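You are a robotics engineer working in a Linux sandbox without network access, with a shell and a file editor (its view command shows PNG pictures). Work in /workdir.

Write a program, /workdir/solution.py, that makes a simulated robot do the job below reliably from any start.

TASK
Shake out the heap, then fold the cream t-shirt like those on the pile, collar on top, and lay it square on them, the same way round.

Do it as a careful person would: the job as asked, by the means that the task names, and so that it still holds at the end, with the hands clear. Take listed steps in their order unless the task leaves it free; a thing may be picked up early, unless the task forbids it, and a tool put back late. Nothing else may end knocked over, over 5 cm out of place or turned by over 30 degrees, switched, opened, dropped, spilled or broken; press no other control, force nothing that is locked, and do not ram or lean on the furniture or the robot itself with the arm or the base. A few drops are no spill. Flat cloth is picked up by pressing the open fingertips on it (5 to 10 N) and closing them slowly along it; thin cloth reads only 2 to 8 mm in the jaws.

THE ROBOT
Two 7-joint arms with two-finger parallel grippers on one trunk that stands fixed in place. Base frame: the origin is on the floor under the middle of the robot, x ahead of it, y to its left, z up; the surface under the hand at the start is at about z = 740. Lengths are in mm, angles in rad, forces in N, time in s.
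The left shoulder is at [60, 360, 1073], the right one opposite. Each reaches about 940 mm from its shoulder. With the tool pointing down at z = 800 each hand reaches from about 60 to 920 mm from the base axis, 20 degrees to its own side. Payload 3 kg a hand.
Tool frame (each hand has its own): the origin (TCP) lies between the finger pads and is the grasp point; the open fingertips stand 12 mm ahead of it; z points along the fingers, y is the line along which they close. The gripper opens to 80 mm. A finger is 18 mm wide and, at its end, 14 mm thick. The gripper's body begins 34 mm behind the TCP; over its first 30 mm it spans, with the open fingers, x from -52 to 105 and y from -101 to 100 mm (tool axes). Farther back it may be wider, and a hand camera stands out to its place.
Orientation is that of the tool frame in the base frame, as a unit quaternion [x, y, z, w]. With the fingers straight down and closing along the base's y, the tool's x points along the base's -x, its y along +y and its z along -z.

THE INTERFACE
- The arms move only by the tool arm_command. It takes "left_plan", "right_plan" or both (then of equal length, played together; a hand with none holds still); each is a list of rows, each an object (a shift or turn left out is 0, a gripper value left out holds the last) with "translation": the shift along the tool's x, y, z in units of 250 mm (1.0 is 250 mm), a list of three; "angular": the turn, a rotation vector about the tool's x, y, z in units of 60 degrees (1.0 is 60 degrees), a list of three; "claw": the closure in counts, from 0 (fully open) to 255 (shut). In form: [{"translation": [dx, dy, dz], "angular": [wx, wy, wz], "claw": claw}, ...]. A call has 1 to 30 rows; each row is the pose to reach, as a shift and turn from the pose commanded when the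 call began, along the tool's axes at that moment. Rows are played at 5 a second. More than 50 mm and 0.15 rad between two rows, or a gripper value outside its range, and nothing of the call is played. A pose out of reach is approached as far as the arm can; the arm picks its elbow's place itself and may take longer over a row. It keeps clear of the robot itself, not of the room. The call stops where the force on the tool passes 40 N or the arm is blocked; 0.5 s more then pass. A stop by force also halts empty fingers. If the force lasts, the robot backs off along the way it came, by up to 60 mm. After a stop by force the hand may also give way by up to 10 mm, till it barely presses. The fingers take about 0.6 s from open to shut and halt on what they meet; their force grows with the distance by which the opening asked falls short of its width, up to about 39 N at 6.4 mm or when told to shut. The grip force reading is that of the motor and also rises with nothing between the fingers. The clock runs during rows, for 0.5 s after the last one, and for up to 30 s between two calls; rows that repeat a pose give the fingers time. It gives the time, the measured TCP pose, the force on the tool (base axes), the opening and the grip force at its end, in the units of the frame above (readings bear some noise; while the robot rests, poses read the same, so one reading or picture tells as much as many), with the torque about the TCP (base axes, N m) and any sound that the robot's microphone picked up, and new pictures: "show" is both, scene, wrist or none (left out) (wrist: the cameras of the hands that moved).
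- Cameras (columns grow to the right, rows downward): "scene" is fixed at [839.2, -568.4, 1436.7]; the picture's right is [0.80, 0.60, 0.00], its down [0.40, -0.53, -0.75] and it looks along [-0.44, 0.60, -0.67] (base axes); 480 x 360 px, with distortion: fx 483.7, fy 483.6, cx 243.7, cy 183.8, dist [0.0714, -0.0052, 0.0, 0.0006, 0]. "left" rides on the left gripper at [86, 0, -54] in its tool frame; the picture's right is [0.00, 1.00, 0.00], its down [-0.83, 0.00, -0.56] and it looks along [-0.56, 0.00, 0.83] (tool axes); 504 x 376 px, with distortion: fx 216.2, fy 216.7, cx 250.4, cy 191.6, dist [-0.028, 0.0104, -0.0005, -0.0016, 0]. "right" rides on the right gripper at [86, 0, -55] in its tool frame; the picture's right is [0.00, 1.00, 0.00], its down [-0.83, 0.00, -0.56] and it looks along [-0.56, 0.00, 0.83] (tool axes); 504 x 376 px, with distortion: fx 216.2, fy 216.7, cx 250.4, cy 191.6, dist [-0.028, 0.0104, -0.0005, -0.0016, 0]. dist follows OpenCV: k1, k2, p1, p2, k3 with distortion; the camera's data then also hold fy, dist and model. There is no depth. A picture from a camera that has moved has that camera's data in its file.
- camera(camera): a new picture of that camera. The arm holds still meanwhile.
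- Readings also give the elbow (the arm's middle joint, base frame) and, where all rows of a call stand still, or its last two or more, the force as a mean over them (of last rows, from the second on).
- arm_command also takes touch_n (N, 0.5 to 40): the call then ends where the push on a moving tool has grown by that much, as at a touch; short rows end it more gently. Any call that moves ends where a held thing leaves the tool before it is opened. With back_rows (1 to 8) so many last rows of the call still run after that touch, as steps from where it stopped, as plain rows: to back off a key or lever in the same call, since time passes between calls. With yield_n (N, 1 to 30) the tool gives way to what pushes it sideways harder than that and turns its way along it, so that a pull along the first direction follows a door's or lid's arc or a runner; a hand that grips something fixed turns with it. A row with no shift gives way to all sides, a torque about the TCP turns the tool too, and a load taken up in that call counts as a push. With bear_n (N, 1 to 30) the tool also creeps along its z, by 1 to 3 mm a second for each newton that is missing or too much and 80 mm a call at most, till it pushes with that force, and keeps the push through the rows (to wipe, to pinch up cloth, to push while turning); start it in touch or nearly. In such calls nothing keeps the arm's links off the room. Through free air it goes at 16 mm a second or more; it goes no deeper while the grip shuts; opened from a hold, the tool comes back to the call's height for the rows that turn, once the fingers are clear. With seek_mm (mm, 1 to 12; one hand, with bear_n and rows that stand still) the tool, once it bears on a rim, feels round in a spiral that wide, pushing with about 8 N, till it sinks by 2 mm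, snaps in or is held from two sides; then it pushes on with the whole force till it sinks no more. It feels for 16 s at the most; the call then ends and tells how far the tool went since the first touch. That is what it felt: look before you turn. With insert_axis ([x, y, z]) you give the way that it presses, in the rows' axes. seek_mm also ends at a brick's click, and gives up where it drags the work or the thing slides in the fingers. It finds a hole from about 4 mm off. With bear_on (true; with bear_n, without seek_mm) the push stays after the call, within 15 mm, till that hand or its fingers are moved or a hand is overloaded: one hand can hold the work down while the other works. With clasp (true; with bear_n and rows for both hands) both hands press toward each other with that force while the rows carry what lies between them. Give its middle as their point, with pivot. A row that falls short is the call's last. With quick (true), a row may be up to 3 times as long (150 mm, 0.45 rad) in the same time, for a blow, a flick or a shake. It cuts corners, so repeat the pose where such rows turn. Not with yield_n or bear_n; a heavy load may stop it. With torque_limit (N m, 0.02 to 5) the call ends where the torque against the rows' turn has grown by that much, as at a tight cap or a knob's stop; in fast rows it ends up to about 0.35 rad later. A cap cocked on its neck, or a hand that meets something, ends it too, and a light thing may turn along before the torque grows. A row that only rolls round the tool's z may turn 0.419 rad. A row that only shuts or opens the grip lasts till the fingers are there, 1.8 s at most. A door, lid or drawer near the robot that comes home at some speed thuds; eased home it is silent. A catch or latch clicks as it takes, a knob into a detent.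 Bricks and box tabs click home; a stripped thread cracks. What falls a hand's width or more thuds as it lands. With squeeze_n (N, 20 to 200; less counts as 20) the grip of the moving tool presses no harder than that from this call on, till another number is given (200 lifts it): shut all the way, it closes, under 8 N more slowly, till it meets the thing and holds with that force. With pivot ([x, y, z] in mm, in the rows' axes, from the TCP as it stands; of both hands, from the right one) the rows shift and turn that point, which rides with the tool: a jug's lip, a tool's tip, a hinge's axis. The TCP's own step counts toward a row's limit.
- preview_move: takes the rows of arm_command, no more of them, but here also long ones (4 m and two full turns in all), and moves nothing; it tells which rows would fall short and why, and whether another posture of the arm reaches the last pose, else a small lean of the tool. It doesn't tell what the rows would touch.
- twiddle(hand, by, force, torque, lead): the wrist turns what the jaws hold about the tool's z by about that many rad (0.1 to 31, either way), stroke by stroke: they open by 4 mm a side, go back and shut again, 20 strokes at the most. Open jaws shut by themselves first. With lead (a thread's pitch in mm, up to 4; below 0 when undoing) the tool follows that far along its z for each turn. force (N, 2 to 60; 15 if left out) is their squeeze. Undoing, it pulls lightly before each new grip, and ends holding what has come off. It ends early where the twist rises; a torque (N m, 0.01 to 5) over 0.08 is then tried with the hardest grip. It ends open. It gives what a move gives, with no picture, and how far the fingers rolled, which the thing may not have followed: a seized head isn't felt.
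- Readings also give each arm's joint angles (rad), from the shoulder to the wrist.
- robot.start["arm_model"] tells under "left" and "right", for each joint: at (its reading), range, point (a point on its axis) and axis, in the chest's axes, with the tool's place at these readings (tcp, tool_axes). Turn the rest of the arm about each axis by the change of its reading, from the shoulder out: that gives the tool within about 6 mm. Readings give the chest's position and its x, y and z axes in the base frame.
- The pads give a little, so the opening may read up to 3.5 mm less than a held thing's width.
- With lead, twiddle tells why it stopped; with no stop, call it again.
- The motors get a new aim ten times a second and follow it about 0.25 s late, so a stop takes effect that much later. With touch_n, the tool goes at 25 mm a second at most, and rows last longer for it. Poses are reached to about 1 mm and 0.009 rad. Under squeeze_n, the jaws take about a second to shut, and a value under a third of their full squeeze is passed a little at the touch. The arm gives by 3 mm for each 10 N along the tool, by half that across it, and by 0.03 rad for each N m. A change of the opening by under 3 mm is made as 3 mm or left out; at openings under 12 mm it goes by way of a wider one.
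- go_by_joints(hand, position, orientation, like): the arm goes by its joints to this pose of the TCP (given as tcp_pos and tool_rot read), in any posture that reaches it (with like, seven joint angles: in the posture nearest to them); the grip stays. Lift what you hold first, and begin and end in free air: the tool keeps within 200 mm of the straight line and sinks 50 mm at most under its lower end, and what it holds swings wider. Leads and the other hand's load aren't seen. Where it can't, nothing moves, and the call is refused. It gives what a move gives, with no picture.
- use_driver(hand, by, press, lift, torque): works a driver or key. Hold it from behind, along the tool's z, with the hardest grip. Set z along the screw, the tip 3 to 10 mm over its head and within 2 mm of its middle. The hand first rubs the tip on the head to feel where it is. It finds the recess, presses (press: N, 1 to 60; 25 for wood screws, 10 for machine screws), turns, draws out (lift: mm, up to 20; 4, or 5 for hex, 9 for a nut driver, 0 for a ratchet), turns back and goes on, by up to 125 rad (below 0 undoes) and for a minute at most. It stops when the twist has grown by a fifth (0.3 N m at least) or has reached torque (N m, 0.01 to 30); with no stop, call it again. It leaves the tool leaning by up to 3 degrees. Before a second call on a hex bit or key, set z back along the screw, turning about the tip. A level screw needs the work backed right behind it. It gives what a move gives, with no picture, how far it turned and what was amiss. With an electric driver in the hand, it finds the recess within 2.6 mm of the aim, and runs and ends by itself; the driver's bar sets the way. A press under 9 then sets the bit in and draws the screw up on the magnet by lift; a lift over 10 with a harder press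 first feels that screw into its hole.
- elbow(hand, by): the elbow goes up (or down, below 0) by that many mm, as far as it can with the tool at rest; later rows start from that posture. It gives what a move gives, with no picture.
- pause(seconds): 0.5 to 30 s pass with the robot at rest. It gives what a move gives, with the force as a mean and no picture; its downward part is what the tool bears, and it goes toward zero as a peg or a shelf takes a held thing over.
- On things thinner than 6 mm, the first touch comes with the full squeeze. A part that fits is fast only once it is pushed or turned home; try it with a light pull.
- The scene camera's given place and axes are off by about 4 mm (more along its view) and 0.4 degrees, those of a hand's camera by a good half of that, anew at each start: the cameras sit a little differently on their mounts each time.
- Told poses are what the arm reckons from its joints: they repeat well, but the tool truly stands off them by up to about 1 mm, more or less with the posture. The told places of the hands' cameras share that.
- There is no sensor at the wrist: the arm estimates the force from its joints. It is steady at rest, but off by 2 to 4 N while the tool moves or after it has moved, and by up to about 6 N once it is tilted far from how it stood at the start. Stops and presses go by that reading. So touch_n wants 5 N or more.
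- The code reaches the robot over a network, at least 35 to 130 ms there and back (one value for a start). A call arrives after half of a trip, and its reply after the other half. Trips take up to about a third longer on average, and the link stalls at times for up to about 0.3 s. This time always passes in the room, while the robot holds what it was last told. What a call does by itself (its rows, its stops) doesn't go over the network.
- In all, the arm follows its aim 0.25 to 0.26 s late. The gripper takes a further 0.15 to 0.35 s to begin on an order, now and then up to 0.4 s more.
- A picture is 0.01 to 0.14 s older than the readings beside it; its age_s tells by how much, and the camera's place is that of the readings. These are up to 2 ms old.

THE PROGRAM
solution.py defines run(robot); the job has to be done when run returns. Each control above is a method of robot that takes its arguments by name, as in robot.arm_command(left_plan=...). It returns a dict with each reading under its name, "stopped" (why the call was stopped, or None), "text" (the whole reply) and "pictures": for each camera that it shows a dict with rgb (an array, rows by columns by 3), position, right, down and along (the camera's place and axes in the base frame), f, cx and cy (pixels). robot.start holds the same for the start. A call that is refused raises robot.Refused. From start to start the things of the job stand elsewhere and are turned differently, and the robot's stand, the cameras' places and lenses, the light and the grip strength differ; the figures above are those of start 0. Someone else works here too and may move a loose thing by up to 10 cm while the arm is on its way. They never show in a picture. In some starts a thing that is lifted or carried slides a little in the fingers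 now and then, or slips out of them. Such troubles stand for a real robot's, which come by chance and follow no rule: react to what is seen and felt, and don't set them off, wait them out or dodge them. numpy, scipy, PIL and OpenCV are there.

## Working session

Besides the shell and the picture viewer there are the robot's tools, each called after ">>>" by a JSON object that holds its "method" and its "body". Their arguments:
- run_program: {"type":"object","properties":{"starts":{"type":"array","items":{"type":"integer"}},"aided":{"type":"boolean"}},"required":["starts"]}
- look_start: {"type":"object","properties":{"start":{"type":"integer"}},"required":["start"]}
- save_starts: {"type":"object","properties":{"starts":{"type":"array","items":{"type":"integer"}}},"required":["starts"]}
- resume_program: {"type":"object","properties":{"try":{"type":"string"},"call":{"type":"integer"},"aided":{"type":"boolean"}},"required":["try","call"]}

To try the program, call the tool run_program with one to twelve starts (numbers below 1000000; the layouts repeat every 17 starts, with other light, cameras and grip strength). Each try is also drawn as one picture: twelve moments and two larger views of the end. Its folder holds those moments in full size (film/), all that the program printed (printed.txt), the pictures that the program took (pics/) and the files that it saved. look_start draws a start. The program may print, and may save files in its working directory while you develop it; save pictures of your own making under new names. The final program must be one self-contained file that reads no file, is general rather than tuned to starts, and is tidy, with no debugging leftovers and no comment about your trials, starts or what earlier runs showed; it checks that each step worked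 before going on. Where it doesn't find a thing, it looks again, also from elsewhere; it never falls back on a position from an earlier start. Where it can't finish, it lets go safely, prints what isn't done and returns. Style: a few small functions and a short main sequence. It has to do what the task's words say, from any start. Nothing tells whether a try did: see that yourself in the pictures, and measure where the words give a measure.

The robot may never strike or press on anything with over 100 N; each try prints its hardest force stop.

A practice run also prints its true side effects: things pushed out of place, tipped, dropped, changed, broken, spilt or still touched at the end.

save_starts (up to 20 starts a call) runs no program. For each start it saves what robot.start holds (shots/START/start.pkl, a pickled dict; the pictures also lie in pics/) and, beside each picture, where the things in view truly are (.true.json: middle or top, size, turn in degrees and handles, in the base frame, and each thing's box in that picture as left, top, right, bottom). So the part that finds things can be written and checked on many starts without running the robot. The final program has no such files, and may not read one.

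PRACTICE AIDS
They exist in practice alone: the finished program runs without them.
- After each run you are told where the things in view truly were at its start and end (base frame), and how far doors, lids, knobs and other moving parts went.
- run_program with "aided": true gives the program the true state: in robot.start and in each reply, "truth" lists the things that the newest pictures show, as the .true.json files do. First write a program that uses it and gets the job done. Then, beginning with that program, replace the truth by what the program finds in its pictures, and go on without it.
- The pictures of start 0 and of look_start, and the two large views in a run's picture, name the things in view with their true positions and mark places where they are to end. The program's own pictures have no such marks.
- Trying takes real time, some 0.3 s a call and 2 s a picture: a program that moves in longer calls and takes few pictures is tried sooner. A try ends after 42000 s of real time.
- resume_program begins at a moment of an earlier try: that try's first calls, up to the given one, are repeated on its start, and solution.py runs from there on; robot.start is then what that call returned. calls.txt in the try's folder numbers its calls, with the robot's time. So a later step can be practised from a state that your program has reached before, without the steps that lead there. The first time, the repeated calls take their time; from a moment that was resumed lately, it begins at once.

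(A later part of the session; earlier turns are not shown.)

```bash
cd /workdir; ls; ls dev runs; cat dev/base.py; cat dev/aid.py; cat dev/var.py | head -30
```

```text
__pycache__
dev
log.txt
mont.py
pics
runs
shots
solution.py
start0
dev:
aid.py
base.py
e1.py
e2.py
e3.py
e4.py
kin.py
mkvar.py
mock.py
tops.py
var.py
vis.py

runs:
002_start1
003_start0
004_start11
004_start14
004_start6
004_start9
005_start11
005_start13
005_start14
005_start15
005_start2
005_start4
005_start6
005_start9
import time
import numpy as np
import cv2
from scipy.spatial.transform import Rotation as Rot

HANDS = ("left", "right")
SIDE = {"left": 1, "right": -1}
DOWN = Rot.from_quat([0, 1, 0, 0])
_LOG = open("log.txt", "w")
def log(*a): print(*a, file=_LOG, flush=True)

def vec(*a): return np.array(a, float)
def heading(d): return np.degrees(np.arctan2(d[1],d[0]))
def wrap(a,mid,span=360): return (a-mid+span/2)%span+mid-span/2
def way(deg): return vec(np.cos(np.radians(deg)), np.sin(np.radians(deg)))

def tool(yaw=0.0, lean=0.0, towards=0.0):
    return np.r_[yaw, lean * way(towards)]

def rotation(t):
    return Rot.from_rotvec([t[2], -t[1], 0], degrees=True) * Rot.from_euler("z", t[0], degrees=True) * DOWN

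def mid_yaw(h, p):
    return heading(vec(p[0] - 60, p[1] - 360 * SIDE[h])) - 45 * SIDE[h]

class Arms:
    def __init__(self, robot):
        self.robot = robot
        self.last = robot.start
        self.claw = {h: (0 if robot.start[h + "_width"] > 70 else 255 if robot.start[h + "_width"] < 15 else int(255*(1-robot.start[h + "_width"]/80))) for h in HANDS}
    def pos(self, h): return np.array(self.last[h + "_tcp_pos"], float)
    def rot(self, h): return Rot.from_quat(self.last[h + "_tool_rot"])
    def att(self, h):
        z = self.rot(h).apply([0, 0, 1])
        t = tool(0, np.degrees(np.arccos(np.clip(-z[2], -1, 1))), heading(z))
        t[0] = wrap(-np.degrees((rotation(t).inv() * self.rot(h)).as_rotvec()[2]), mid_yaw(h, self.pos(h)))
        return t
    def rows(self, h, poses):
        p0, r0 = self.pos(h), self.rot(h)
        return [{"translation": (r0.inv().apply(p - p0) / 250).tolist(),
                 "angular": ((r0.inv() * rotation(r)).as_rotvec() / np.radians(60)).tolist(), "claw": int(c)} for p, r, c in poses]
    def play(self, paths, **opt):
        n = len(next(iter(paths.values())))
        for i in range(0, n, 30):
            plans = {h + "_plan": self.rows(h, p[i:i + 30]) for h, p in paths.items()}
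            t=time.time()
            self.last = self.robot.arm_command(**plans, **opt)
            for h, p in paths.items(): self.claw[h] = p[i:i + 30][-1][2]
            log(f"[{self.last['clock']:.1f} r{time.time()-t:.0f}]", *[f"{h[0]} {self.pos(h).round().astype(int).tolist()} w{self.last[h+'_width']} g{self.last[h+'_finger_force']} f{self.last[h+'_contact_force']}" for h in paths], (self.last["stopped"] or '')[:90], *[l for l in self.last["text"].split("\n") if "reach" in l or "short" in l or ":" not in l])
            if self.last["stopped"] or any(np.linalg.norm(self.pos(h)-p[i:i+30][-1][0])>25 for h,p in paths.items()): break
        return self.last
    def go(self, step=47.0, turn=0.135, hold=0, soft=False, **kw):
        goals = {h: kw.pop(h) for h in HANDS if h in kw}
        goals = {h: (g if isinstance(g, list) else [g]) for h, g in goals.items()}
        ways = {h: [np.r_[self.pos(h), self.att(h), self.claw[h]]] for h in goals}
        marks = [0.0]
        for k in range(max(len(g) for g in goals.values())):
            cost = 1e-3
            for h, g in goals.items():
                a = ways[h][-1]; b = a.copy()
                p, r, c = (tuple(g[min(k, len(g) - 1)]) + (None, None))[:3]
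                if p is not None: b[:3] = p
                if r is not None: b[3:6] = r
                if c is not None: b[6] = c
                ways[h].append(b)
                R = [rotation(t) for t in np.linspace(a[3:6], b[3:6], 9)]
                cost = max(cost, np.linalg.norm(b[:3] - a[:3]) / step, 8 * max((u.inv() * v).magnitude() for u, v in zip(R, R[1:])) / turn)
            marks.append(marks[-1] + cost)
        n = int(np.ceil(marks[-1]))
        w = np.r_[0.35, 0.7, np.ones(max(n - 2, 0)), 0.65, 0.3] if soft else np.ones(n)
        at = np.r_[np.cumsum(w) / w.sum() * marks[-1], [marks[-1]] * hold]
        paths = {}
        for h, way_ in ways.items():
            P = np.stack([np.interp(at, marks, col) for col in np.array(way_).T], 1)
            paths[h] = [(p[:3], p[3:6], round(p[6])) for p in P]
        return self.play(paths, **kw)
    def see(self, cam):
        r = self.robot.camera(camera=cam)
        log('pic', cam)
        if 'truth' in r:
            self.truth = r['truth']
        return r["pictures"][cam]
def shirt(A, cam=None):
    if cam: A.see(cam)
    T = getattr(A,'truth',[]) if cam else A.robot.start['truth']
    for t in T:
        if t['name']=='cream t-shirt':
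            log('TRUTH',*[np.array(c).astype(int).tolist() for c in t['own_corners']+[t['neck']]],t['lies_open'],t['top_z'])
            A.known=t
            return t
    log('TRUTH none')
    return A.known
VAR={(515.4, 361.5, 1078.3): (14, 1, 'tip', 'one', 'perp'), (507.6, 99.6, 1020.9): (18, -1, 'tip', 'one', 'par'), (576.4, 344.5, 1079.4): (31, 1, 'scoop', 'one', 'par'), (641.7, 123.6, 1099.2): (52, -1, 'scoop', 'one', 'perp'), (585.7, 337.5, 1054.8): (48, 1, 'tipscoop', 'two', 'perp'), (533.9, 110.4, 1092.1): (86, -1, 'tipscoop', 'two', 'par'), (606.3, 175.0, 1104.9): (16, -1, 'tip', 'two', 'perp'), (513.8, 418.6, 1050.4): (65, 1, 'tip', 'two', 'par'), (628.5, 217.8, 1039.7): (50, -1, 'scoop', 'two', 'par'), (415.7, 343.5, 1083.8): (82, 1, 'scoop', 'two', 'perp'), (671.3, 119.1, 1024.5): (84, -1, 'tipscoop', 'one', 'perp'), (517.1, 349.6, 1023.2): (99, 1, 'tipscoop', 'one', 'par')}
```

```bash
cd /workdir; cat dev/e4.py; cat dev/mock.py; cat dev/kin.py
```

```text
SIDE={'left':1,'right':-1}
def U(d): d=np.array(d,float)[:2]; return d/np.linalg.norm(d)
def P3(p,z): return vec(p[0],p[1],z)
def tag(A,t): log('==',t); A.robot.label=t
def truth(A,cam,guess):
    if getattr(A.robot,'mock',False) is True: return [np.array(g,float) for g in guess]
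    t=shirt(A,cam)
    return [np.array(c) for c in t['own_corners']+[t['neck']]]
def pinch2(A,spots,width=50,z=758,n=3,force=7):
    claw=int(255*(1-width/80))
    A.go(**{h:[(P3(p,830),tool(yaw),claw),(P3(p,z+12),None)] for h,(p,yaw) in spots.items()})
    cl=[claw]*4+[int(c) for c in np.linspace(claw,255,n+1)[1:]]
    A.play({h:[(P3(p,z)+vec(.4*(i%2),0,0),tool(yaw),c) for i,c in enumerate(cl)] for h,(p,yaw) in spots.items()},bear_n=force)
def release(A,hands,width=30):
    A.go(**{h:(None,None,int(255*(1-width/80))) for h in hands})
def look(A,ys,xc,guess=None,z=1110):
    A.go(**{h:[(A.pos(h)+vec(0,0,70),None),([xc,y,z],tool(-90*SIDE[h],12,90*SIDE[h]),0)] for h,y in ys.items()})
    for h in ys: c=truth(A,h,guess or [])
    A.see('scene') if not getattr(A.robot,'mock',False) is True else 0
    return c
def shake(A,hands,d,n=2):
    A.play({h:[(A.pos(h)+k*np.array(d),A.att(h),255) for k in [.5,.5,-.5,-.5]*n+[0,0]] for h in hands},quick=True)
def arc(p,q,hgt,z1,n=6):
    return [P3(p[:2]+(q[:2]-p[:2])*(1-np.cos(a))/2,756+(z1-756)*a/np.pi+hgt*np.sin(a)) for a in np.linspace(0,np.pi,n+1)[1:]]
def run(robot):
    A = Arms(robot)
    n,s,vg,vl,vs=VAR[tuple(robot.start['left_tcp_pos'])]
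    log('VARIANT',n,s,vg,vl,vs)
    home,away=('left','right') if s>0 else ('right','left')
    x0=235; yh=-150 if s>0 else 170
    t = shirt(A)
    pile=[t for t in robot.start['truth'] if 'folded' in t['name'] and t['centre'][2]>760][0]
    c3, nk = np.array(t['own_corners'][3]), np.array(t['neck'])
    d=U(nk-c3); yaw=heading(d)+8; g=c3[:2]+d*10
    yaw=min(yaw,mid_yaw(home,g)+140)
    H=vec(470,s*60,1520)
    def sidepose(tip,dist,off,lean): return (tip+vec(off,-s*dist,0),tool(90*s,lean,90*s))
    tag(A,'heap')
    A.go(**{home:[(P3(g,850),tool(yaw),80),(P3(g,770),None)],away:([400,-s*330,1100],tool(90*s,50,90*s))})
    A.go(**{home:(P3(g,756),None)})
    A.go(**{home:(None,None,255)})
    RH=tool(-90*s,55,-40*s)
    A.go(**{home:[(P3(g,950),None),(H,RH)],away:sidepose(H-vec(0,0,490),300,-110,75)},soft=True)
    shake(A,[home],(0,0,-110))
    tag(A,'air')
    G=[H-vec(0,0,490)]*5
    c=truth(A,away,G)
    A.go(**{away:sidepose(c[1]+vec(0,0,22),150,40,90)})
    c=truth(A,away,G)
    tip=c[1]+vec(0,0,20)
    A.go(**{away:[sidepose(tip,70,0,100),sidepose(tip,-8,0,100)]},soft=True)
    c=truth(A,away,G)
    A.go(**{away:(None,None,255)})
    tag(A,'diag')
    ym=yh+s*240; xh=x0+370
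    def hold(x,z,y0,y1,lean=15,dx=0,dz=0,tw=0): return {away:([x,y0,z],tool(90*s+tw*s,lean,90*s)),home:([x+dx,y1,z+dz],tool(-90*s-tw*s,lean,-90*s))}
    def seq(*hs): return {h:[k[h] for k in hs] for h in HANDS}
    A.go(**seq(hold(xh-50,1100,ym-s*190,ym+s*190,50,dz=150),hold(xh,1090,ym-s*230,ym+s*230,20)),soft=True)
    A.go(**hold(xh,1090,ym-s*262,ym+s*262,20),step=10,touch_n=5)
    c=truth(A,'scene',G)
    w=abs(A.pos('left')[1]-A.pos('right')[1])/2-5
    A.go(**seq(hold(x0+460,1050,ym-s*w,ym+s*w),hold(x0+100,775,ym-s*w,ym+s*w,10)),soft=True)
    release(A,[home],40)
    c=look(A,{home:yh+s*330},x0+230,[[0,0,0],[x0+100,yh,0],[x0+380,yh+s*130,0],[0,0,0],[x0+260,yh+s*360,0]])
    tag(A,'sleeve')
    d=U(U(c[4]-c[2])+U(c[1]-c[2])*0.9); yaw=wrap(heading(d),mid_yaw(home,c[2])-20*s,180)
    pinch2(A,{home:(c[2][:2]+d*20,yaw)})
    tag(A,'flat')
    xc=x0+275; k=-s
    xs=x0+520 if k<0 else x0+40
    A.go(**seq({home:(A.pos(home)+vec(-40,s*60,200),None),away:(A.pos(away)+vec(40,0,170),None)},hold(x0+250,1290,yh+s*15,yh+s*255,25,dz=50)),soft=True)
    A.go(**hold(x0+250,1290,yh,yh+s*290,25,dz=70),step=10,touch_n=5)
    shake(A,HANDS,(70,0,0))
    c=truth(A,'scene',G)
    D=np.linalg.norm(A.pos('left')-A.pos('right'))-6; w=np.sqrt(D*D-80*80); log('span',D)
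    y0=yh+s*10
    A.go(**seq(hold(xc-k*290,1200,y0,y0+s*w,25,dz=80),hold(xc+k*125,800,y0,y0+s*w,12,dx=k*30,dz=70,tw=k*-20),hold(xc+k*160,764,y0,y0+s*w,8,dx=k*80,tw=k*-20)),soft=True,step=42)
    release(A,HANDS)
    ys={away:yh+s*40,home:yh+s*380}
    c=look(A,ys,xc,[[xc-k*172,yh,0],[xc+k*172,yh,0],[xc+k*260,yh+s*275,0],[xc-k*260,yh+s*275,0],[xc,yh+s*400,0]])
    m=(c[0]+c[1])[:2]/2; T=U(c[4][:2]-m); Lc=np.linalg.norm(c[4][:2]-m)
    if np.linalg.norm(c[0]-c[1])<280 or Lc<330: log('not flat'); return
    mid=(m+c[4][:2])/2
    for hem,slv in ((0,3),(1,2)):
        tag(A,'side')
        u=vec(-T[1],T[0]); u*=np.sign(u@(c[hem][:2]-m))
        half=102
        if vg=='tip':
            d0=U(T-u); d1=U(-u-0.0*T)
            p0=c[hem][:2]+d0*17; p1=c[slv][:2]+d1*17
            y0=wrap(heading(d0),90*s,180); y1=wrap(heading(d1),0,180)
        else:
            p0=c[hem][:2]+T*22-u*10; p1=m+T*(Lc-70)+u*175
            y0=y1=wrap(heading(u),0,180)
            if vg=='tipscoop': p1=c[slv][:2]-u*12-T*5; y1=wrap(heading(T),-90*s,180); y0=wrap(heading(T),90*s,180); p0=c[hem][:2]+T*22-u*8
        pinch2(A,{away:(p0,y0),home:(p1,y1)},width=44)
        ways={}
        for h,p in ((away,p0),(home,p1)):
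            r=(p-mid)@u-half
            ways[h]=[(q,None) for q in arc(p,p-2*r*u,0.8*r,768)]
        A.go(**ways,step=35,soft=True)
        release(A,HANDS,25)
        gc=[g.copy() for g in c]
        for i in (hem,slv): gc[i][:2]-=2*((gc[i][:2]-mid)@u-half)*u
        c=look(A,ys,xc,gc,z=1060)
    tag(A,'hem')
    spine=c[4][:2]-T*222
    u=vec(T[1],-T[0]); u*=np.sign(u[0])
    p=m+T*12; r=(spine-p)@T-3
    if vl=='one':
        A.go(**{away:[(A.pos(away)+vec(-100,-s*130,0),None)]})
        spots={home:(p,wrap(heading(T),0,180))}
        if s<0: pass
    else:
        spots={'left':(p-u*78+T*4,wrap(heading(T),0,180)),'right':(p+u*78+T*4,wrap(heading(T),180,180))}
        A.go(left=(P3(spots['left'][0]+vec(0,120),950),tool(0)),right=(P3(spots['right'][0]-vec(0,120),950),tool(170)))
    pinch2(A,spots,width=50,z=760)
    A.go(**{h:[(q,None) for q in arc(p,p+2*(r-(0 if vl=='one' else 4))*T,0.8*r,782,8)] for h,(p,y) in spots.items()},step=40,soft=True)
    release(A,list(spots),25)
    tag(A,'spine')
    if vl=='two': A.go(**{h:(A.pos(h)+vec(0,SIDE[h]*60,120),None) for h in HANDS})
    A.go(left=([400,420,1150],tool(-45),0),right=[(A.pos('right')+vec(0,0,70),None),(P3(spine+T*110+vec(0,-90),1050),tool(90,12,-90),0)])
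    c=truth(A,'right',c)
    spine=c[4][:2]-T*222
    if vs=='perp': yaw=wrap(heading(T),90-90*s,180); p=spine+T*14; wd=64
    else: yaw=wrap(heading(u),90,180); p=spine+T*18; wd=60
    pinch2(A,{'right':(p,yaw)},width=wd,z=765,force=8)
    pc=np.array(pile['centre'][:2]); a=pile['yaw']+90; E=vec(np.cos(np.radians(a)),np.sin(np.radians(a)))
    # hem flap faces T once lifted; it must face -E
    turn=wrap(heading(-E)-heading(T),0)
    if vs=='par' and s<0: pass
    A.go(right=[(P3(p+T*60,900),None),(P3(p+T*190,1010),None),(P3(p+T*200,1070),None)],soft=True)
    A.go(right=[(P3(pc+E*150,1070),tool(yaw+turn))],left=(P3(pc+vec(-20,430),1000),tool(-90,50,-90)),soft=True,hold=2)
    c=truth(A,'left',c)
    A.go(right=[(P3(pc+E*145,1015),None),(P3(pc+E*60,950),None),(P3(pc-E*60,860),None),(P3(pc-E*112,812),None)],soft=True,step=35)
    c=truth(A,'left',c)
    release(A,['right'],45)
    A.go(right=[(A.pos('right')+vec(0,0,80),None),(P3(pc+vec(0,-70),1060),tool(90,12,-90),0)])
    c=truth(A,'right',c); c=truth(A,'left',c)
"""Kinematic stand-in for the robot: checks row limits, reach, joint limits and clearances."""
import pickle,json,numpy as np,sys
sys.path.insert(0,'/workdir/dev')
from scipy.spatial.transform import Rotation as Rot
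import kin
def segd(a,b,c,d):
    s=np.linspace(0,1,9)[:,None]
    return np.linalg.norm((a+(b-a)*s)[:,None]-(c+(d-c)*s)[None],axis=-1).min()
def track(h,q,p,R,n=25):
    m=kin.ST['arm_model'][h]; lo,hi=np.array(m['range']).T
    for i in range(n):
        P,Rr,pts,axs=kin.fk(h,q,True)
        e=np.r_[(p-P)/300,Rot.from_matrix(R@Rr.T).as_rotvec()]
        J=np.vstack([np.cross(axs,P-pts).T/300,axs.T]); free=np.ones(7)
        for _ in range(2):
            Jf=J*free; Jp=Jf.T@np.linalg.inv(Jf@Jf.T+0.001*np.eye(6)); d=Jp@e
            if i<2:
                g=np.zeros(7); g[:3]=np.cross(axs[:3],pts[3]-pts[0])[:,2]/330*0.15; g+=-0.5*(np.clip(q-(hi-.4),0,None)-np.clip(lo+.4-q,0,None))
                d+=(np.eye(7)-Jp@Jf)@g*free
            free=free*~(((q<=lo+1e-6)&(d<0))|((q>=hi-1e-6)&(d>0)))
        d*=min(1,0.2/(np.abs(d).max()+1e-9)); q=np.clip(q+d,lo,hi)
        if i>2 and np.abs(e).max()<1e-3: break
    return q
BODY=np.array([[x,y,z] for x in(-52,105) for y in(-101,100) for z in(-34,-64)])
def capsules(h,q):
    P,R,pts,_=kin.fk(h,q,True); z=R[:,2]
    return [(pts[1],pts[3],65),(pts[3],pts[4],60),(pts[4],P-210*z,60),(P-260*z,P-110*z,52),(P-65*z+75*R[:,1],P-65*z-75*R[:,1],35),(P-60*z,P-60*z+90*R[:,0],25),(P,P-40*z,15)]
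class Mock:
    class Refused(Exception): pass
    mock=True
    def __init__(s,n,verbose=True):
        s.start=pickle.load(open(f'/workdir/shots/{n}/start.pkl','rb')); s.n=n
        s.start['truth']=json.load(open(f'/workdir/shots/{n}/pics/000_right.true.json'))['things']
        s.q={h:np.array(s.start[h+'_joint angles']) for h in('left','right')}; s.t=0; s.w={'left':80,'right':80}; s.calls=0; s.notes=[]; s.label=''
    def reply(s,stopped=None):
        r={'clock':s.t,'stopped':stopped,'text':'','pictures':{}}
        for h in s.q:
            P,R=kin.fk(h,s.q[h]); r.update({h+'_tcp_pos':P,h+'_tool_rot':Rot.from_matrix(R).as_quat(),h+'_width':s.w[h],h+'_finger_force':20,h+'_contact_force':[0,0,0],h+'_joint angles':s.q[h]})
        return r
    def camera(s,camera):
        s.calls+=1; r=s.reply(); r['pictures']={camera:None}; return r
    def pause(s,seconds): s.t+=seconds; return s.reply()
    def arm_command(s,left_plan=None,right_plan=None,quick=False,**o):
        s.calls+=1
        plans={h:p for h,p in(('left',left_plan),('right',right_plan)) if p}
        assert len({len(p) for p in plans.values()})==1
        base={h:kin.fk(h,s.q[h]) for h in plans}; prev={h:(np.zeros(3),Rot.identity()) for h in plans}; bad={}
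        def note(k,v,txt):
            if k not in bad or v>bad[k][0]: bad[k]=(v,txt)
        for i in range(len(next(iter(plans.values())))):
            for h,p in plans.items():
                d=np.array(p[i].get('translation',[0,0,0]))*250; a=Rot.from_rotvec(np.array(p[i].get('angular',[0,0,0]))*np.pi/3); k=3 if quick else 1
                assert np.linalg.norm(d-prev[h][0])<=50*k and (prev[h][1].inv()*a).magnitude()<=0.15*k,('step',s.calls,i,np.linalg.norm(d-prev[h][0]),(prev[h][1].inv()*a).magnitude())
                prev[h]=(d,a); P=base[h][0]+base[h][1]@d; R=base[h][1]@a.as_matrix()
                q0=s.q[h]; s.q[h]=q=track(h,q0,P,R); Pp,Rr,pts,_=kin.fk(h,q,True)
                if 'claw' in p[i]: s.w[h]=max(4,80*(1-p[i]['claw']/255))
                e=np.linalg.norm(P-Pp); ea=Rot.from_matrix(R@Rr.T).magnitude()
                if e>3 or ea>.02: note('short'+h,e,f'{h} SHORT {e:.0f}mm {ea:.2f} at {P.round()} q={q.round(2)}')
                r=np.linalg.norm(pts[4]-pts[0])
                if r>708: note('str'+h,r,f'{h} stretched {r:.0f} at {P.round()}')
                lo,hi=np.array(kin.ST['arm_model'][h]['range']).T; mg=np.minimum(q-lo,hi-q); mg[3]=hi[3]-q[3]
                if mg.min()<0.12: note('lim'+h,-mg.min(),f'{h} joint{mg.argmin()+1} margin {mg.min():.2f} at {P.round()}')
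                z=(P+BODY@R.T)[:,2].min()
                if z<748: note('low'+h,-z,f'{h} body z {z:.0f} at {P.round()}')
            gap=min(segd(a,b,c,d)-r1-r2 for a,b,r1 in capsules('left',s.q['left']) for c,d,r2 in capsules('right',s.q['right']))
            if gap<45: note('gap',-gap,f'arms gap {gap:.0f} at L{kin.fk("left",s.q["left"])[0].round()} R{kin.fk("right",s.q["right"])[0].round()}')
            s.t+=0.2
        s.t+=0.6
        for v,txt in bad.values(): s.notes.append(f'  start {s.n} call {s.calls} t={s.t:.0f} {s.label}: {txt}')
        return s.reply()
if __name__=='__main__':
    import runpy,os
    os.makedirs('/tmp/mock',exist_ok=True); f=os.path.abspath(sys.argv[1]); os.chdir('/tmp/mock')
    for n in map(int,sys.argv[2:]):
        m=Mock(n)
        try: runpy.run_path(f)['run'](m)
        except AssertionError as e: print('FAILED',m.label,e)
        print(f'start {n}: {m.t:.0f}s {m.calls} calls'); 
        if m.notes: print('\n'.join(m.notes))
import pickle,numpy as np,sys
sys.path.insert(0,'/workdir/dev')
import os; _c=os.getcwd(); os.chdir('/tmp')
from base import *
os.chdir(_c)
from scipy.optimize import least_squares
ST=pickle.load(open('/workdir/shots/0/start.pkl','rb'))
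CH=np.array([0,0,1073.])
def rod(a,t):
    K=np.array([[0,-a[2],a[1]],[a[2],0,-a[0]],[-a[1],a[0],0]]); return np.eye(3)+np.sin(t)*K+(1-np.cos(t))*K@K
def fk(h,q,full=False):
    m=ST['arm_model'][h]; R=np.eye(3); t=np.zeros(3); pts=[];axs=[]
    for i in range(7):
        a=np.array(m['axis'][i]); a/=np.linalg.norm(a); p=np.array(m['point'][i])
        pts.append(R@p+t+CH); axs.append(R@a)
        r=rod(a,q[i]-m['at'][i]); t=R@(p-r@p)+t; R=R@r
    P=R@np.array(m['tcp'])+t+CH; Rt=R@np.array(m['tool_axes']).T
    return (P,Rt,np.array(pts),np.array(axs)) if full else (P,Rt)
def ik(h,p,r,q0=None,n=80):
    r=rotation(r); m=ST['arm_model'][h]; lo,hi=np.array(m['range']).T
    qn=np.array([0,0,0,2.0,0,1.2,0.0])
    q=np.array(qn if q0 is None else q0,float)
    for i in range(n):
        P,R,pts,axs=fk(h,q,True)
        e=np.r_[(np.array(p)-P)/300,Rot.from_matrix(r.as_matrix()@R.T).as_rotvec()]
        J=np.vstack([np.cross(axs,P-pts).T/300,axs.T])
        free=np.ones(7)
        for _ in range(2):
            Jf=J*free
            d=Jf.T@np.linalg.solve(Jf@Jf.T+0.003*np.eye(6),e)
            free=free*~(((q<=lo+1e-6)&(d<0))|((q>=hi-1e-6)&(d>0)))
        d*=min(1,0.3/(np.abs(d).max()+1e-9))
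        q=np.clip(q+d,lo,hi)
        if np.abs(e).max()<1e-3: break
    return q,np.linalg.norm(e[:3])*300,np.linalg.norm(e[3:])
```

```bash
cd /workdir; cat dev/vis.py; cat dev/tops.py; cat mont.py; cat dev/mkvar.py
```

```text
import json,glob,os,numpy as np,cv2
def load(f):
    f=f.replace('.png','')
    d=json.load(open(f+'.json'))
    p={k:(np.array(v,float) if isinstance(v,list) else v) for k,v in d.items()}
    p['rgb']=cv2.imread(f+'.png')[:,:,::-1].copy()
    return p
def project(pic,P):
    d=np.asarray(P,float)-pic['position']
    z=d@pic['along']; ok=z>20; z=np.where(ok,z,1)
    x=d@pic['right']/z; y=d@pic['down']/z
    k1,k2,p1,p2,k3=pic['dist']; r=x*x+y*y
    ok&=r<3
    s=1+k1*r+k2*r*r+k3*r**3
    u=pic['f']*(x*s+2*p1*x*y+p2*(r+2*x*x))+pic['cx']
    v=pic['fy']*(y*s+p1*(r+2*y*y)+2*p2*x*y)+pic['cy']
    return np.where(ok[...,None],np.stack([u,v],-1),-1000)
def ortho(pic,x0,x1,y0,y1,z=742,res=1.0):
    X,Y=np.meshgrid(np.arange(x0,x1,res),np.arange(y0,y1,res),indexing='ij')
    uv=project(pic,np.stack([X,Y,np.full_like(X,z,dtype=float)],-1)).astype(np.float32)
    return cv2.remap(pic['rgb'],uv[...,0],uv[...,1],cv2.INTER_CUBIC)
def grid(im,x0,y0,res,step=100):
    im=im.copy()
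    for x in range(int(np.ceil(x0/step))*step,int(x0+im.shape[0]*res),step):
        r=int((x-x0)/res); cv2.line(im,(0,r),(12,r),(255,255,0),1); cv2.putText(im,str(x),(14,r+4),0,0.4,(255,255,0),1)
        for y in range(int(np.ceil(y0/step))*step,int(y0+im.shape[1]*res),step):
            cv2.drawMarker(im,(int((y-y0)/res),r),(0,200,255),0,5,1)
    for y in range(int(np.ceil(y0/step))*step,int(y0+im.shape[1]*res),step):
        c=int((y-y0)/res); cv2.putText(im,str(y),(c-14,12),0,0.4,(255,255,0),1)
    return im
def save(f,rgb): cv2.imwrite(f,np.ascontiguousarray(rgb[:,:,::-1]))
import sys,glob; sys.path.insert(0,'/workdir/dev'); sys.path.insert(0,'/workdir')
from vis import *
from mont import mont
def topview(f,x0=200,x1=850,y0=-100,y1=650,res=1.5):
    p=load(f); im=ortho(p,x0,x1,y0,y1,745,res)
    im=np.clip(im*(200/max(1,np.percentile(im,97))),0,255).astype(np.uint8)
    return grid(im,x0,y0,res)[:,:,::-1].copy()
import sys,cv2,numpy as np
def mont(files,cols,out,scale=1.0,labels=None):
    ims=[cv2.imread(f) if isinstance(f,str) else f for f in files]
    h=max(i.shape[0] for i in ims);w=max(i.shape[1] for i in ims)
    rows=(len(ims)+cols-1)//cols
    M=np.zeros((rows*h,cols*w,3),np.uint8)
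    for k,i in enumerate(ims):
        r,c=divmod(k,cols);M[r*h:r*h+i.shape[0],c*w:c*w+i.shape[1]]=i
        if labels: cv2.putText(M,str(labels[k]),(c*w+4,r*h+16),0,0.55,(0,255,255),2)
    if scale!=1: M=cv2.resize(M,None,fx=scale,fy=scale,interpolation=cv2.INTER_AREA if scale<1 else cv2.INTER_CUBIC)
    cv2.imwrite(out,M)
if __name__=='__main__':
    mont(sys.argv[4:],int(sys.argv[2]),sys.argv[1],float(sys.argv[3]),[f.split('/')[-1] for f in sys.argv[4:]])
import pickle,json
def mkvar(V):
    D={tuple(pickle.load(open(f'/workdir/shots/{v[0]}/start.pkl','rb'))['left_tcp_pos']):v for v in V}
    assert len(D)==len(V)
    open('/workdir/dev/var.py','w').write('VAR='+repr(D)+'\n')
```

View /workdir/start0/pics/000_scene.png

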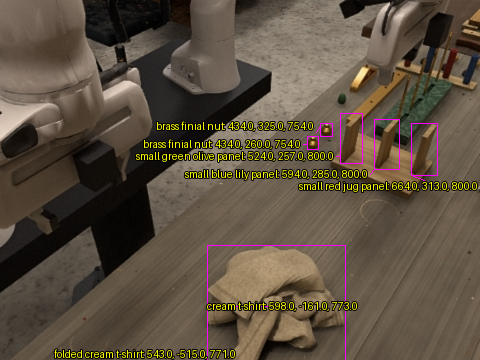

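```bash
cd /workdir; ls runs/005_start11 runs/005_start11/pics | head -80; python3 mont.py /tmp/m.png 3 1.0 runs/005_start11/pics/022_right.png runs/005_start6/pics/041_left.png start0/pics/000_right.png start0/pics/000_left.png $(ls runs/004_start11/pics/*left.png | tail -2)
```

```text
runs/005_start11:
calls.txt
film
film.png
log.txt
pics
printed.txt
solution.py

runs/005_start11/pics:
000_left.json
000_left.png
000_right.json
000_right.png
000_scene.json
000_scene.png
009_left.json
009_left.png
010_scene.json
010_scene.png
016_scene.json
016_scene.png
022_right.json
022_right.png
023_scene.json
023_scene.png
031_scene.json
031_scene.png
032_left.json
032_left.png
033_right.json
033_right.png
035_scene.json
035_scene.png
040_left.json
040_left.png
041_right.json
041_right.png
042_scene.json
042_scene.png
```

View /tmp/m.png

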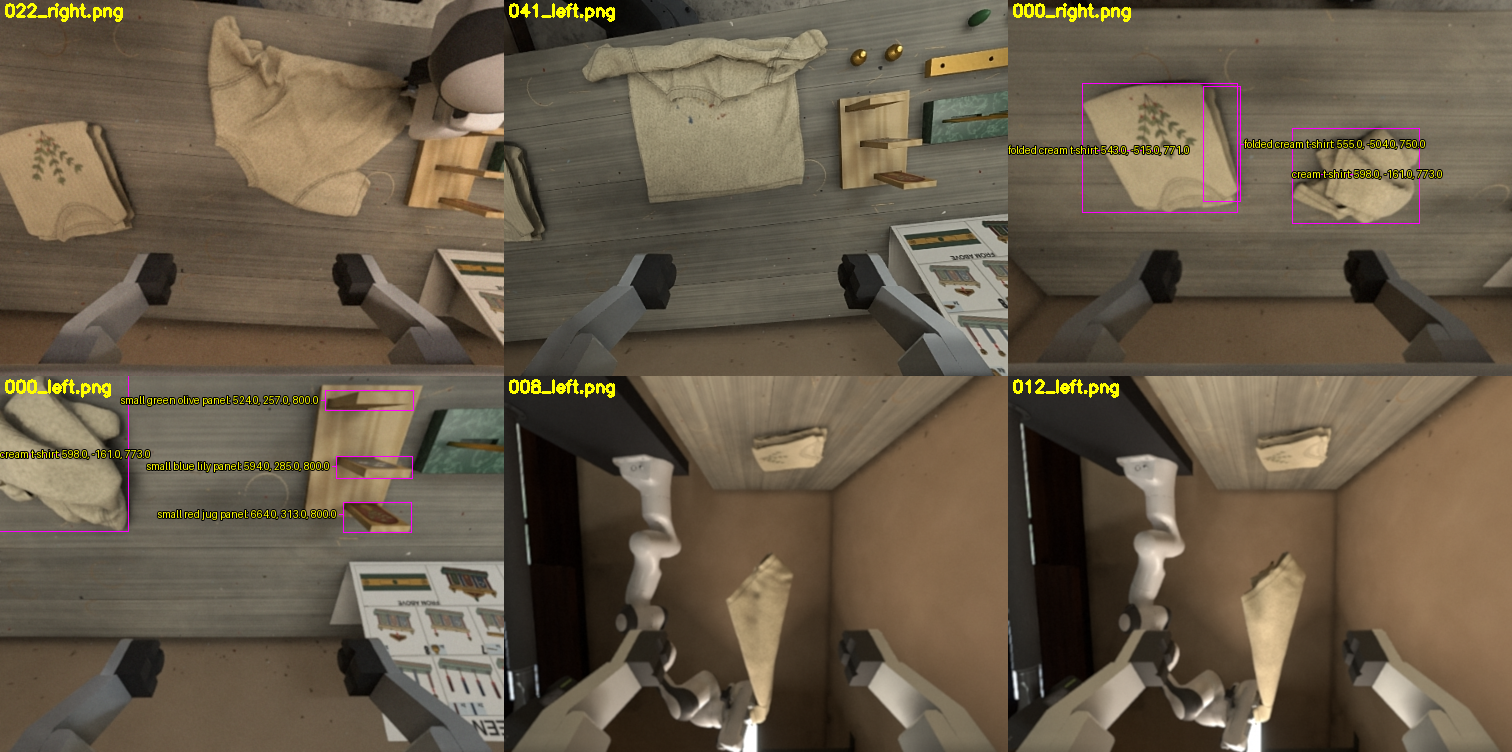

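```bash
cd /workdir; time python3 dev/mock.py solution.py 14 18 48 86 2>&1 | cut -c1-200
```

```text
FAILED side ('step', 23, 0, np.float64(92.51381808958854), 0.22187892157525932)
start 14: 55s 23 calls
  start 14 call 13 t=30 diag: left joint4 margin 0.00 at [335. 347. 820.]
  start 14 call 19 t=49 flat: left stretched 719 at [ 764.  141. 1289.]
  start 14 call 19 t=49 flat: left SHORT 40mm 0.04 at [ 798.  141. 1278.] q=[ 0.06  0.91  0.53  0.31 -0.02  1.8  -1.19]
  start 14 call 19 t=49 flat: right SHORT 283mm 0.71 at [ 350. -140.  764.] q=[ 0.59  1.73 -0.24  0.1   0.35  1.95 -1.39]
  start 14 call 19 t=49 flat: right stretched 717 at [ 798. -140. 1198.]
  start 14 call 19 t=49 flat: right joint2 margin 0.00 at [ 360. -140.  774.]
  start 14 call 19 t=49 flat: left joint4 margin 0.11 at [278. 141. 774.]
  start 14 call 20 t=49 flat: left joint4 margin 0.11 at [270. 141. 764.]
  start 14 call 20 t=49 flat: right joint2 margin 0.00 at [583.  11. 706.]
  start 14 call 20 t=49 flat: right body z 672 at [583.  11. 706.]
  start 14 call 21 t=52 flat: left joint4 margin 0.05 at [282. 146. 848.]
  start 14 call 21 t=52 flat: right SHORT 132mm 0.29 at [ 510. -110. 1110.] q=[ 0.66  1.12 -1.86  0.1   1.58  2.44 -1.15]
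  start 14 call 21 t=52 flat: right joint2 margin 0.03 at [583.  11. 751.]
  start 14 call 21 t=52 flat: right body z 717 at [583.  11. 751.]
  start 14 call 22 t=55 side: right SHORT 95mm 0.23 at [ 670. -138.  814.] q=[ 0.41  1.63 -1.59  0.1   1.59  1.74 -2.05]
  start 14 call 22 t=55 side: right joint2 margin 0.02 at [ 670. -138.  770.]
start 18: 118s 44 calls
  start 18 call 13 t=28 diag: right joint4 margin 0.00 at [ 335. -327.  820.]
  start 18 call 16 t=37 flat: left joint4 margin 0.11 at [353. 187. 852.]
  start 18 call 22 t=54 side: right joint4 margin 0.10 at [ 267. -105.  814.]
  start 18 call 33 t=83 hem: right joint7 margin 0.00 at [510. 131. 847.]
  start 18 call 33 t=83 hem: arms gap 16 at L[ 410.  260. 1060.] R[510. 158. 818.]
  start 18 call 34 t=85 hem: right joint7 margin 0.06 at [510. 158. 760.]
  start 18 call 35 t=89 hem: right joint7 margin 0.11 at [510. 155. 773.]
  start 18 call 35 t=89 hem: arms gap 33 at L[ 410.  260. 1060.] R[510. 148. 799.]
  start 18 call 42 t=111 spine: right joint4 margin 0.06 at [ 370. -403.  812.]
  start 18 call 43 t=112 spine: right joint4 margin 0.06 at [ 370. -403.  812.]
  start 18 call 44 t=118 spine: right joint7 margin 0.03 at [ 370. -403.  858.]
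FAILED side ('step', 23, 0, np.float64(87.88767887060648), 0.20995876079177564)
start 48: 55s 23 calls
  start 48 call 13 t=30 diag: left joint4 margin 0.00 at [335. 347. 820.]
  start 48 call 19 t=49 flat: left stretched 719 at [ 764.  141. 1289.]
  start 48 call 19 t=49 flat: left SHORT 40mm 0.04 at [ 798.  141. 1278.] q=[ 0.06  0.91  0.53  0.31 -0.02  1.8  -1.19]
  start 48 call 19 t=49 flat: right SHORT 283mm 0.71 at [ 350. -140.  764.] q=[ 0.59  1.73 -0.24  0.1   0.35  1.95 -1.39]
  start 48 call 19 t=49 flat: right stretched 717 at [ 798. -140. 1198.]
  start 48 call 19 t=49 flat: right joint2 margin 0.00 at [ 360. -140.  774.]
  start 48 call 19 t=49 flat: left joint4 margin 0.11 at [278. 141. 774.]
  start 48 call 20 t=50 flat: left joint4 margin 0.11 at [270. 141. 764.]
  start 48 call 20 t=50 flat: right joint2 margin 0.00 at [583.  11. 706.]
  start 48 call 20 t=50 flat: right body z 672 at [583.  11. 706.]
  start 48 call 21 t=52 flat: left joint4 margin 0.05 at [282. 146. 848.]
  start 48 call 21 t=52 flat: right SHORT 132mm 0.29 at [ 510. -110. 1110.] q=[ 0.66  1.12 -1.86  0.1   1.58  2.44 -1.15]
  start 48 call 21 t=52 flat: right joint2 margin 0.03 at [583.  11. 751.]
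  start 48 call 21 t=52 flat: right body z 717 at [583.  11. 751.]
  start 48 call 22 t=55 side: right SHORT 91mm 0.22 at [ 674. -128.  815.] q=[ 0.42  1.63 -1.59  0.1   1.59  1.73 -1.25]
  start 48 call 22 t=55 side: right joint2 margin 0.02 at [ 674. -128.  770.]
start 86: 111s 45 calls
  start 86 call 13 t=28 diag: right joint4 margin 0.00 at [ 335. -327.  820.]
  start 86 call 16 t=37 flat: left joint4 margin 0.11 at [353. 187. 852.]
  start 86 call 22 t=53 side: right joint4 margin 0.10 at [ 262. -100.  815.]
  start 86 call 33 t=78 hem: arms gap -64 at L[432. 154. 819.] R[588. 154. 819.]
  start 86 call 34 t=80 hem: arms gap -64 at L[432. 154. 760.] R[588. 154. 760.]
  start 86 call 35 t=83 hem: arms gap -64 at L[432. 151. 773.] R[588. 151. 773.]
  start 86 call 36 t=84 hem: arms gap -64 at L[ 432. -164.  782.] R[ 588. -164.  782.]
  start 86 call 37 t=85 spine: arms gap -30 at L[ 432. -144.  822.] R[ 588. -184.  822.]
  start 86 call 43 t=104 spine: right joint4 margin 0.06 at [ 371. -403.  812.]
  start 86 call 44 t=105 spine: right joint4 margin 0.06 at [ 371. -403.  812.]
  start 86 call 45 t=111 spine: right joint4 margin 0.05 at [ 371. -403.  858.]
real	0m9.823s
user	0m9.356s
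sys	0m0.187s
```

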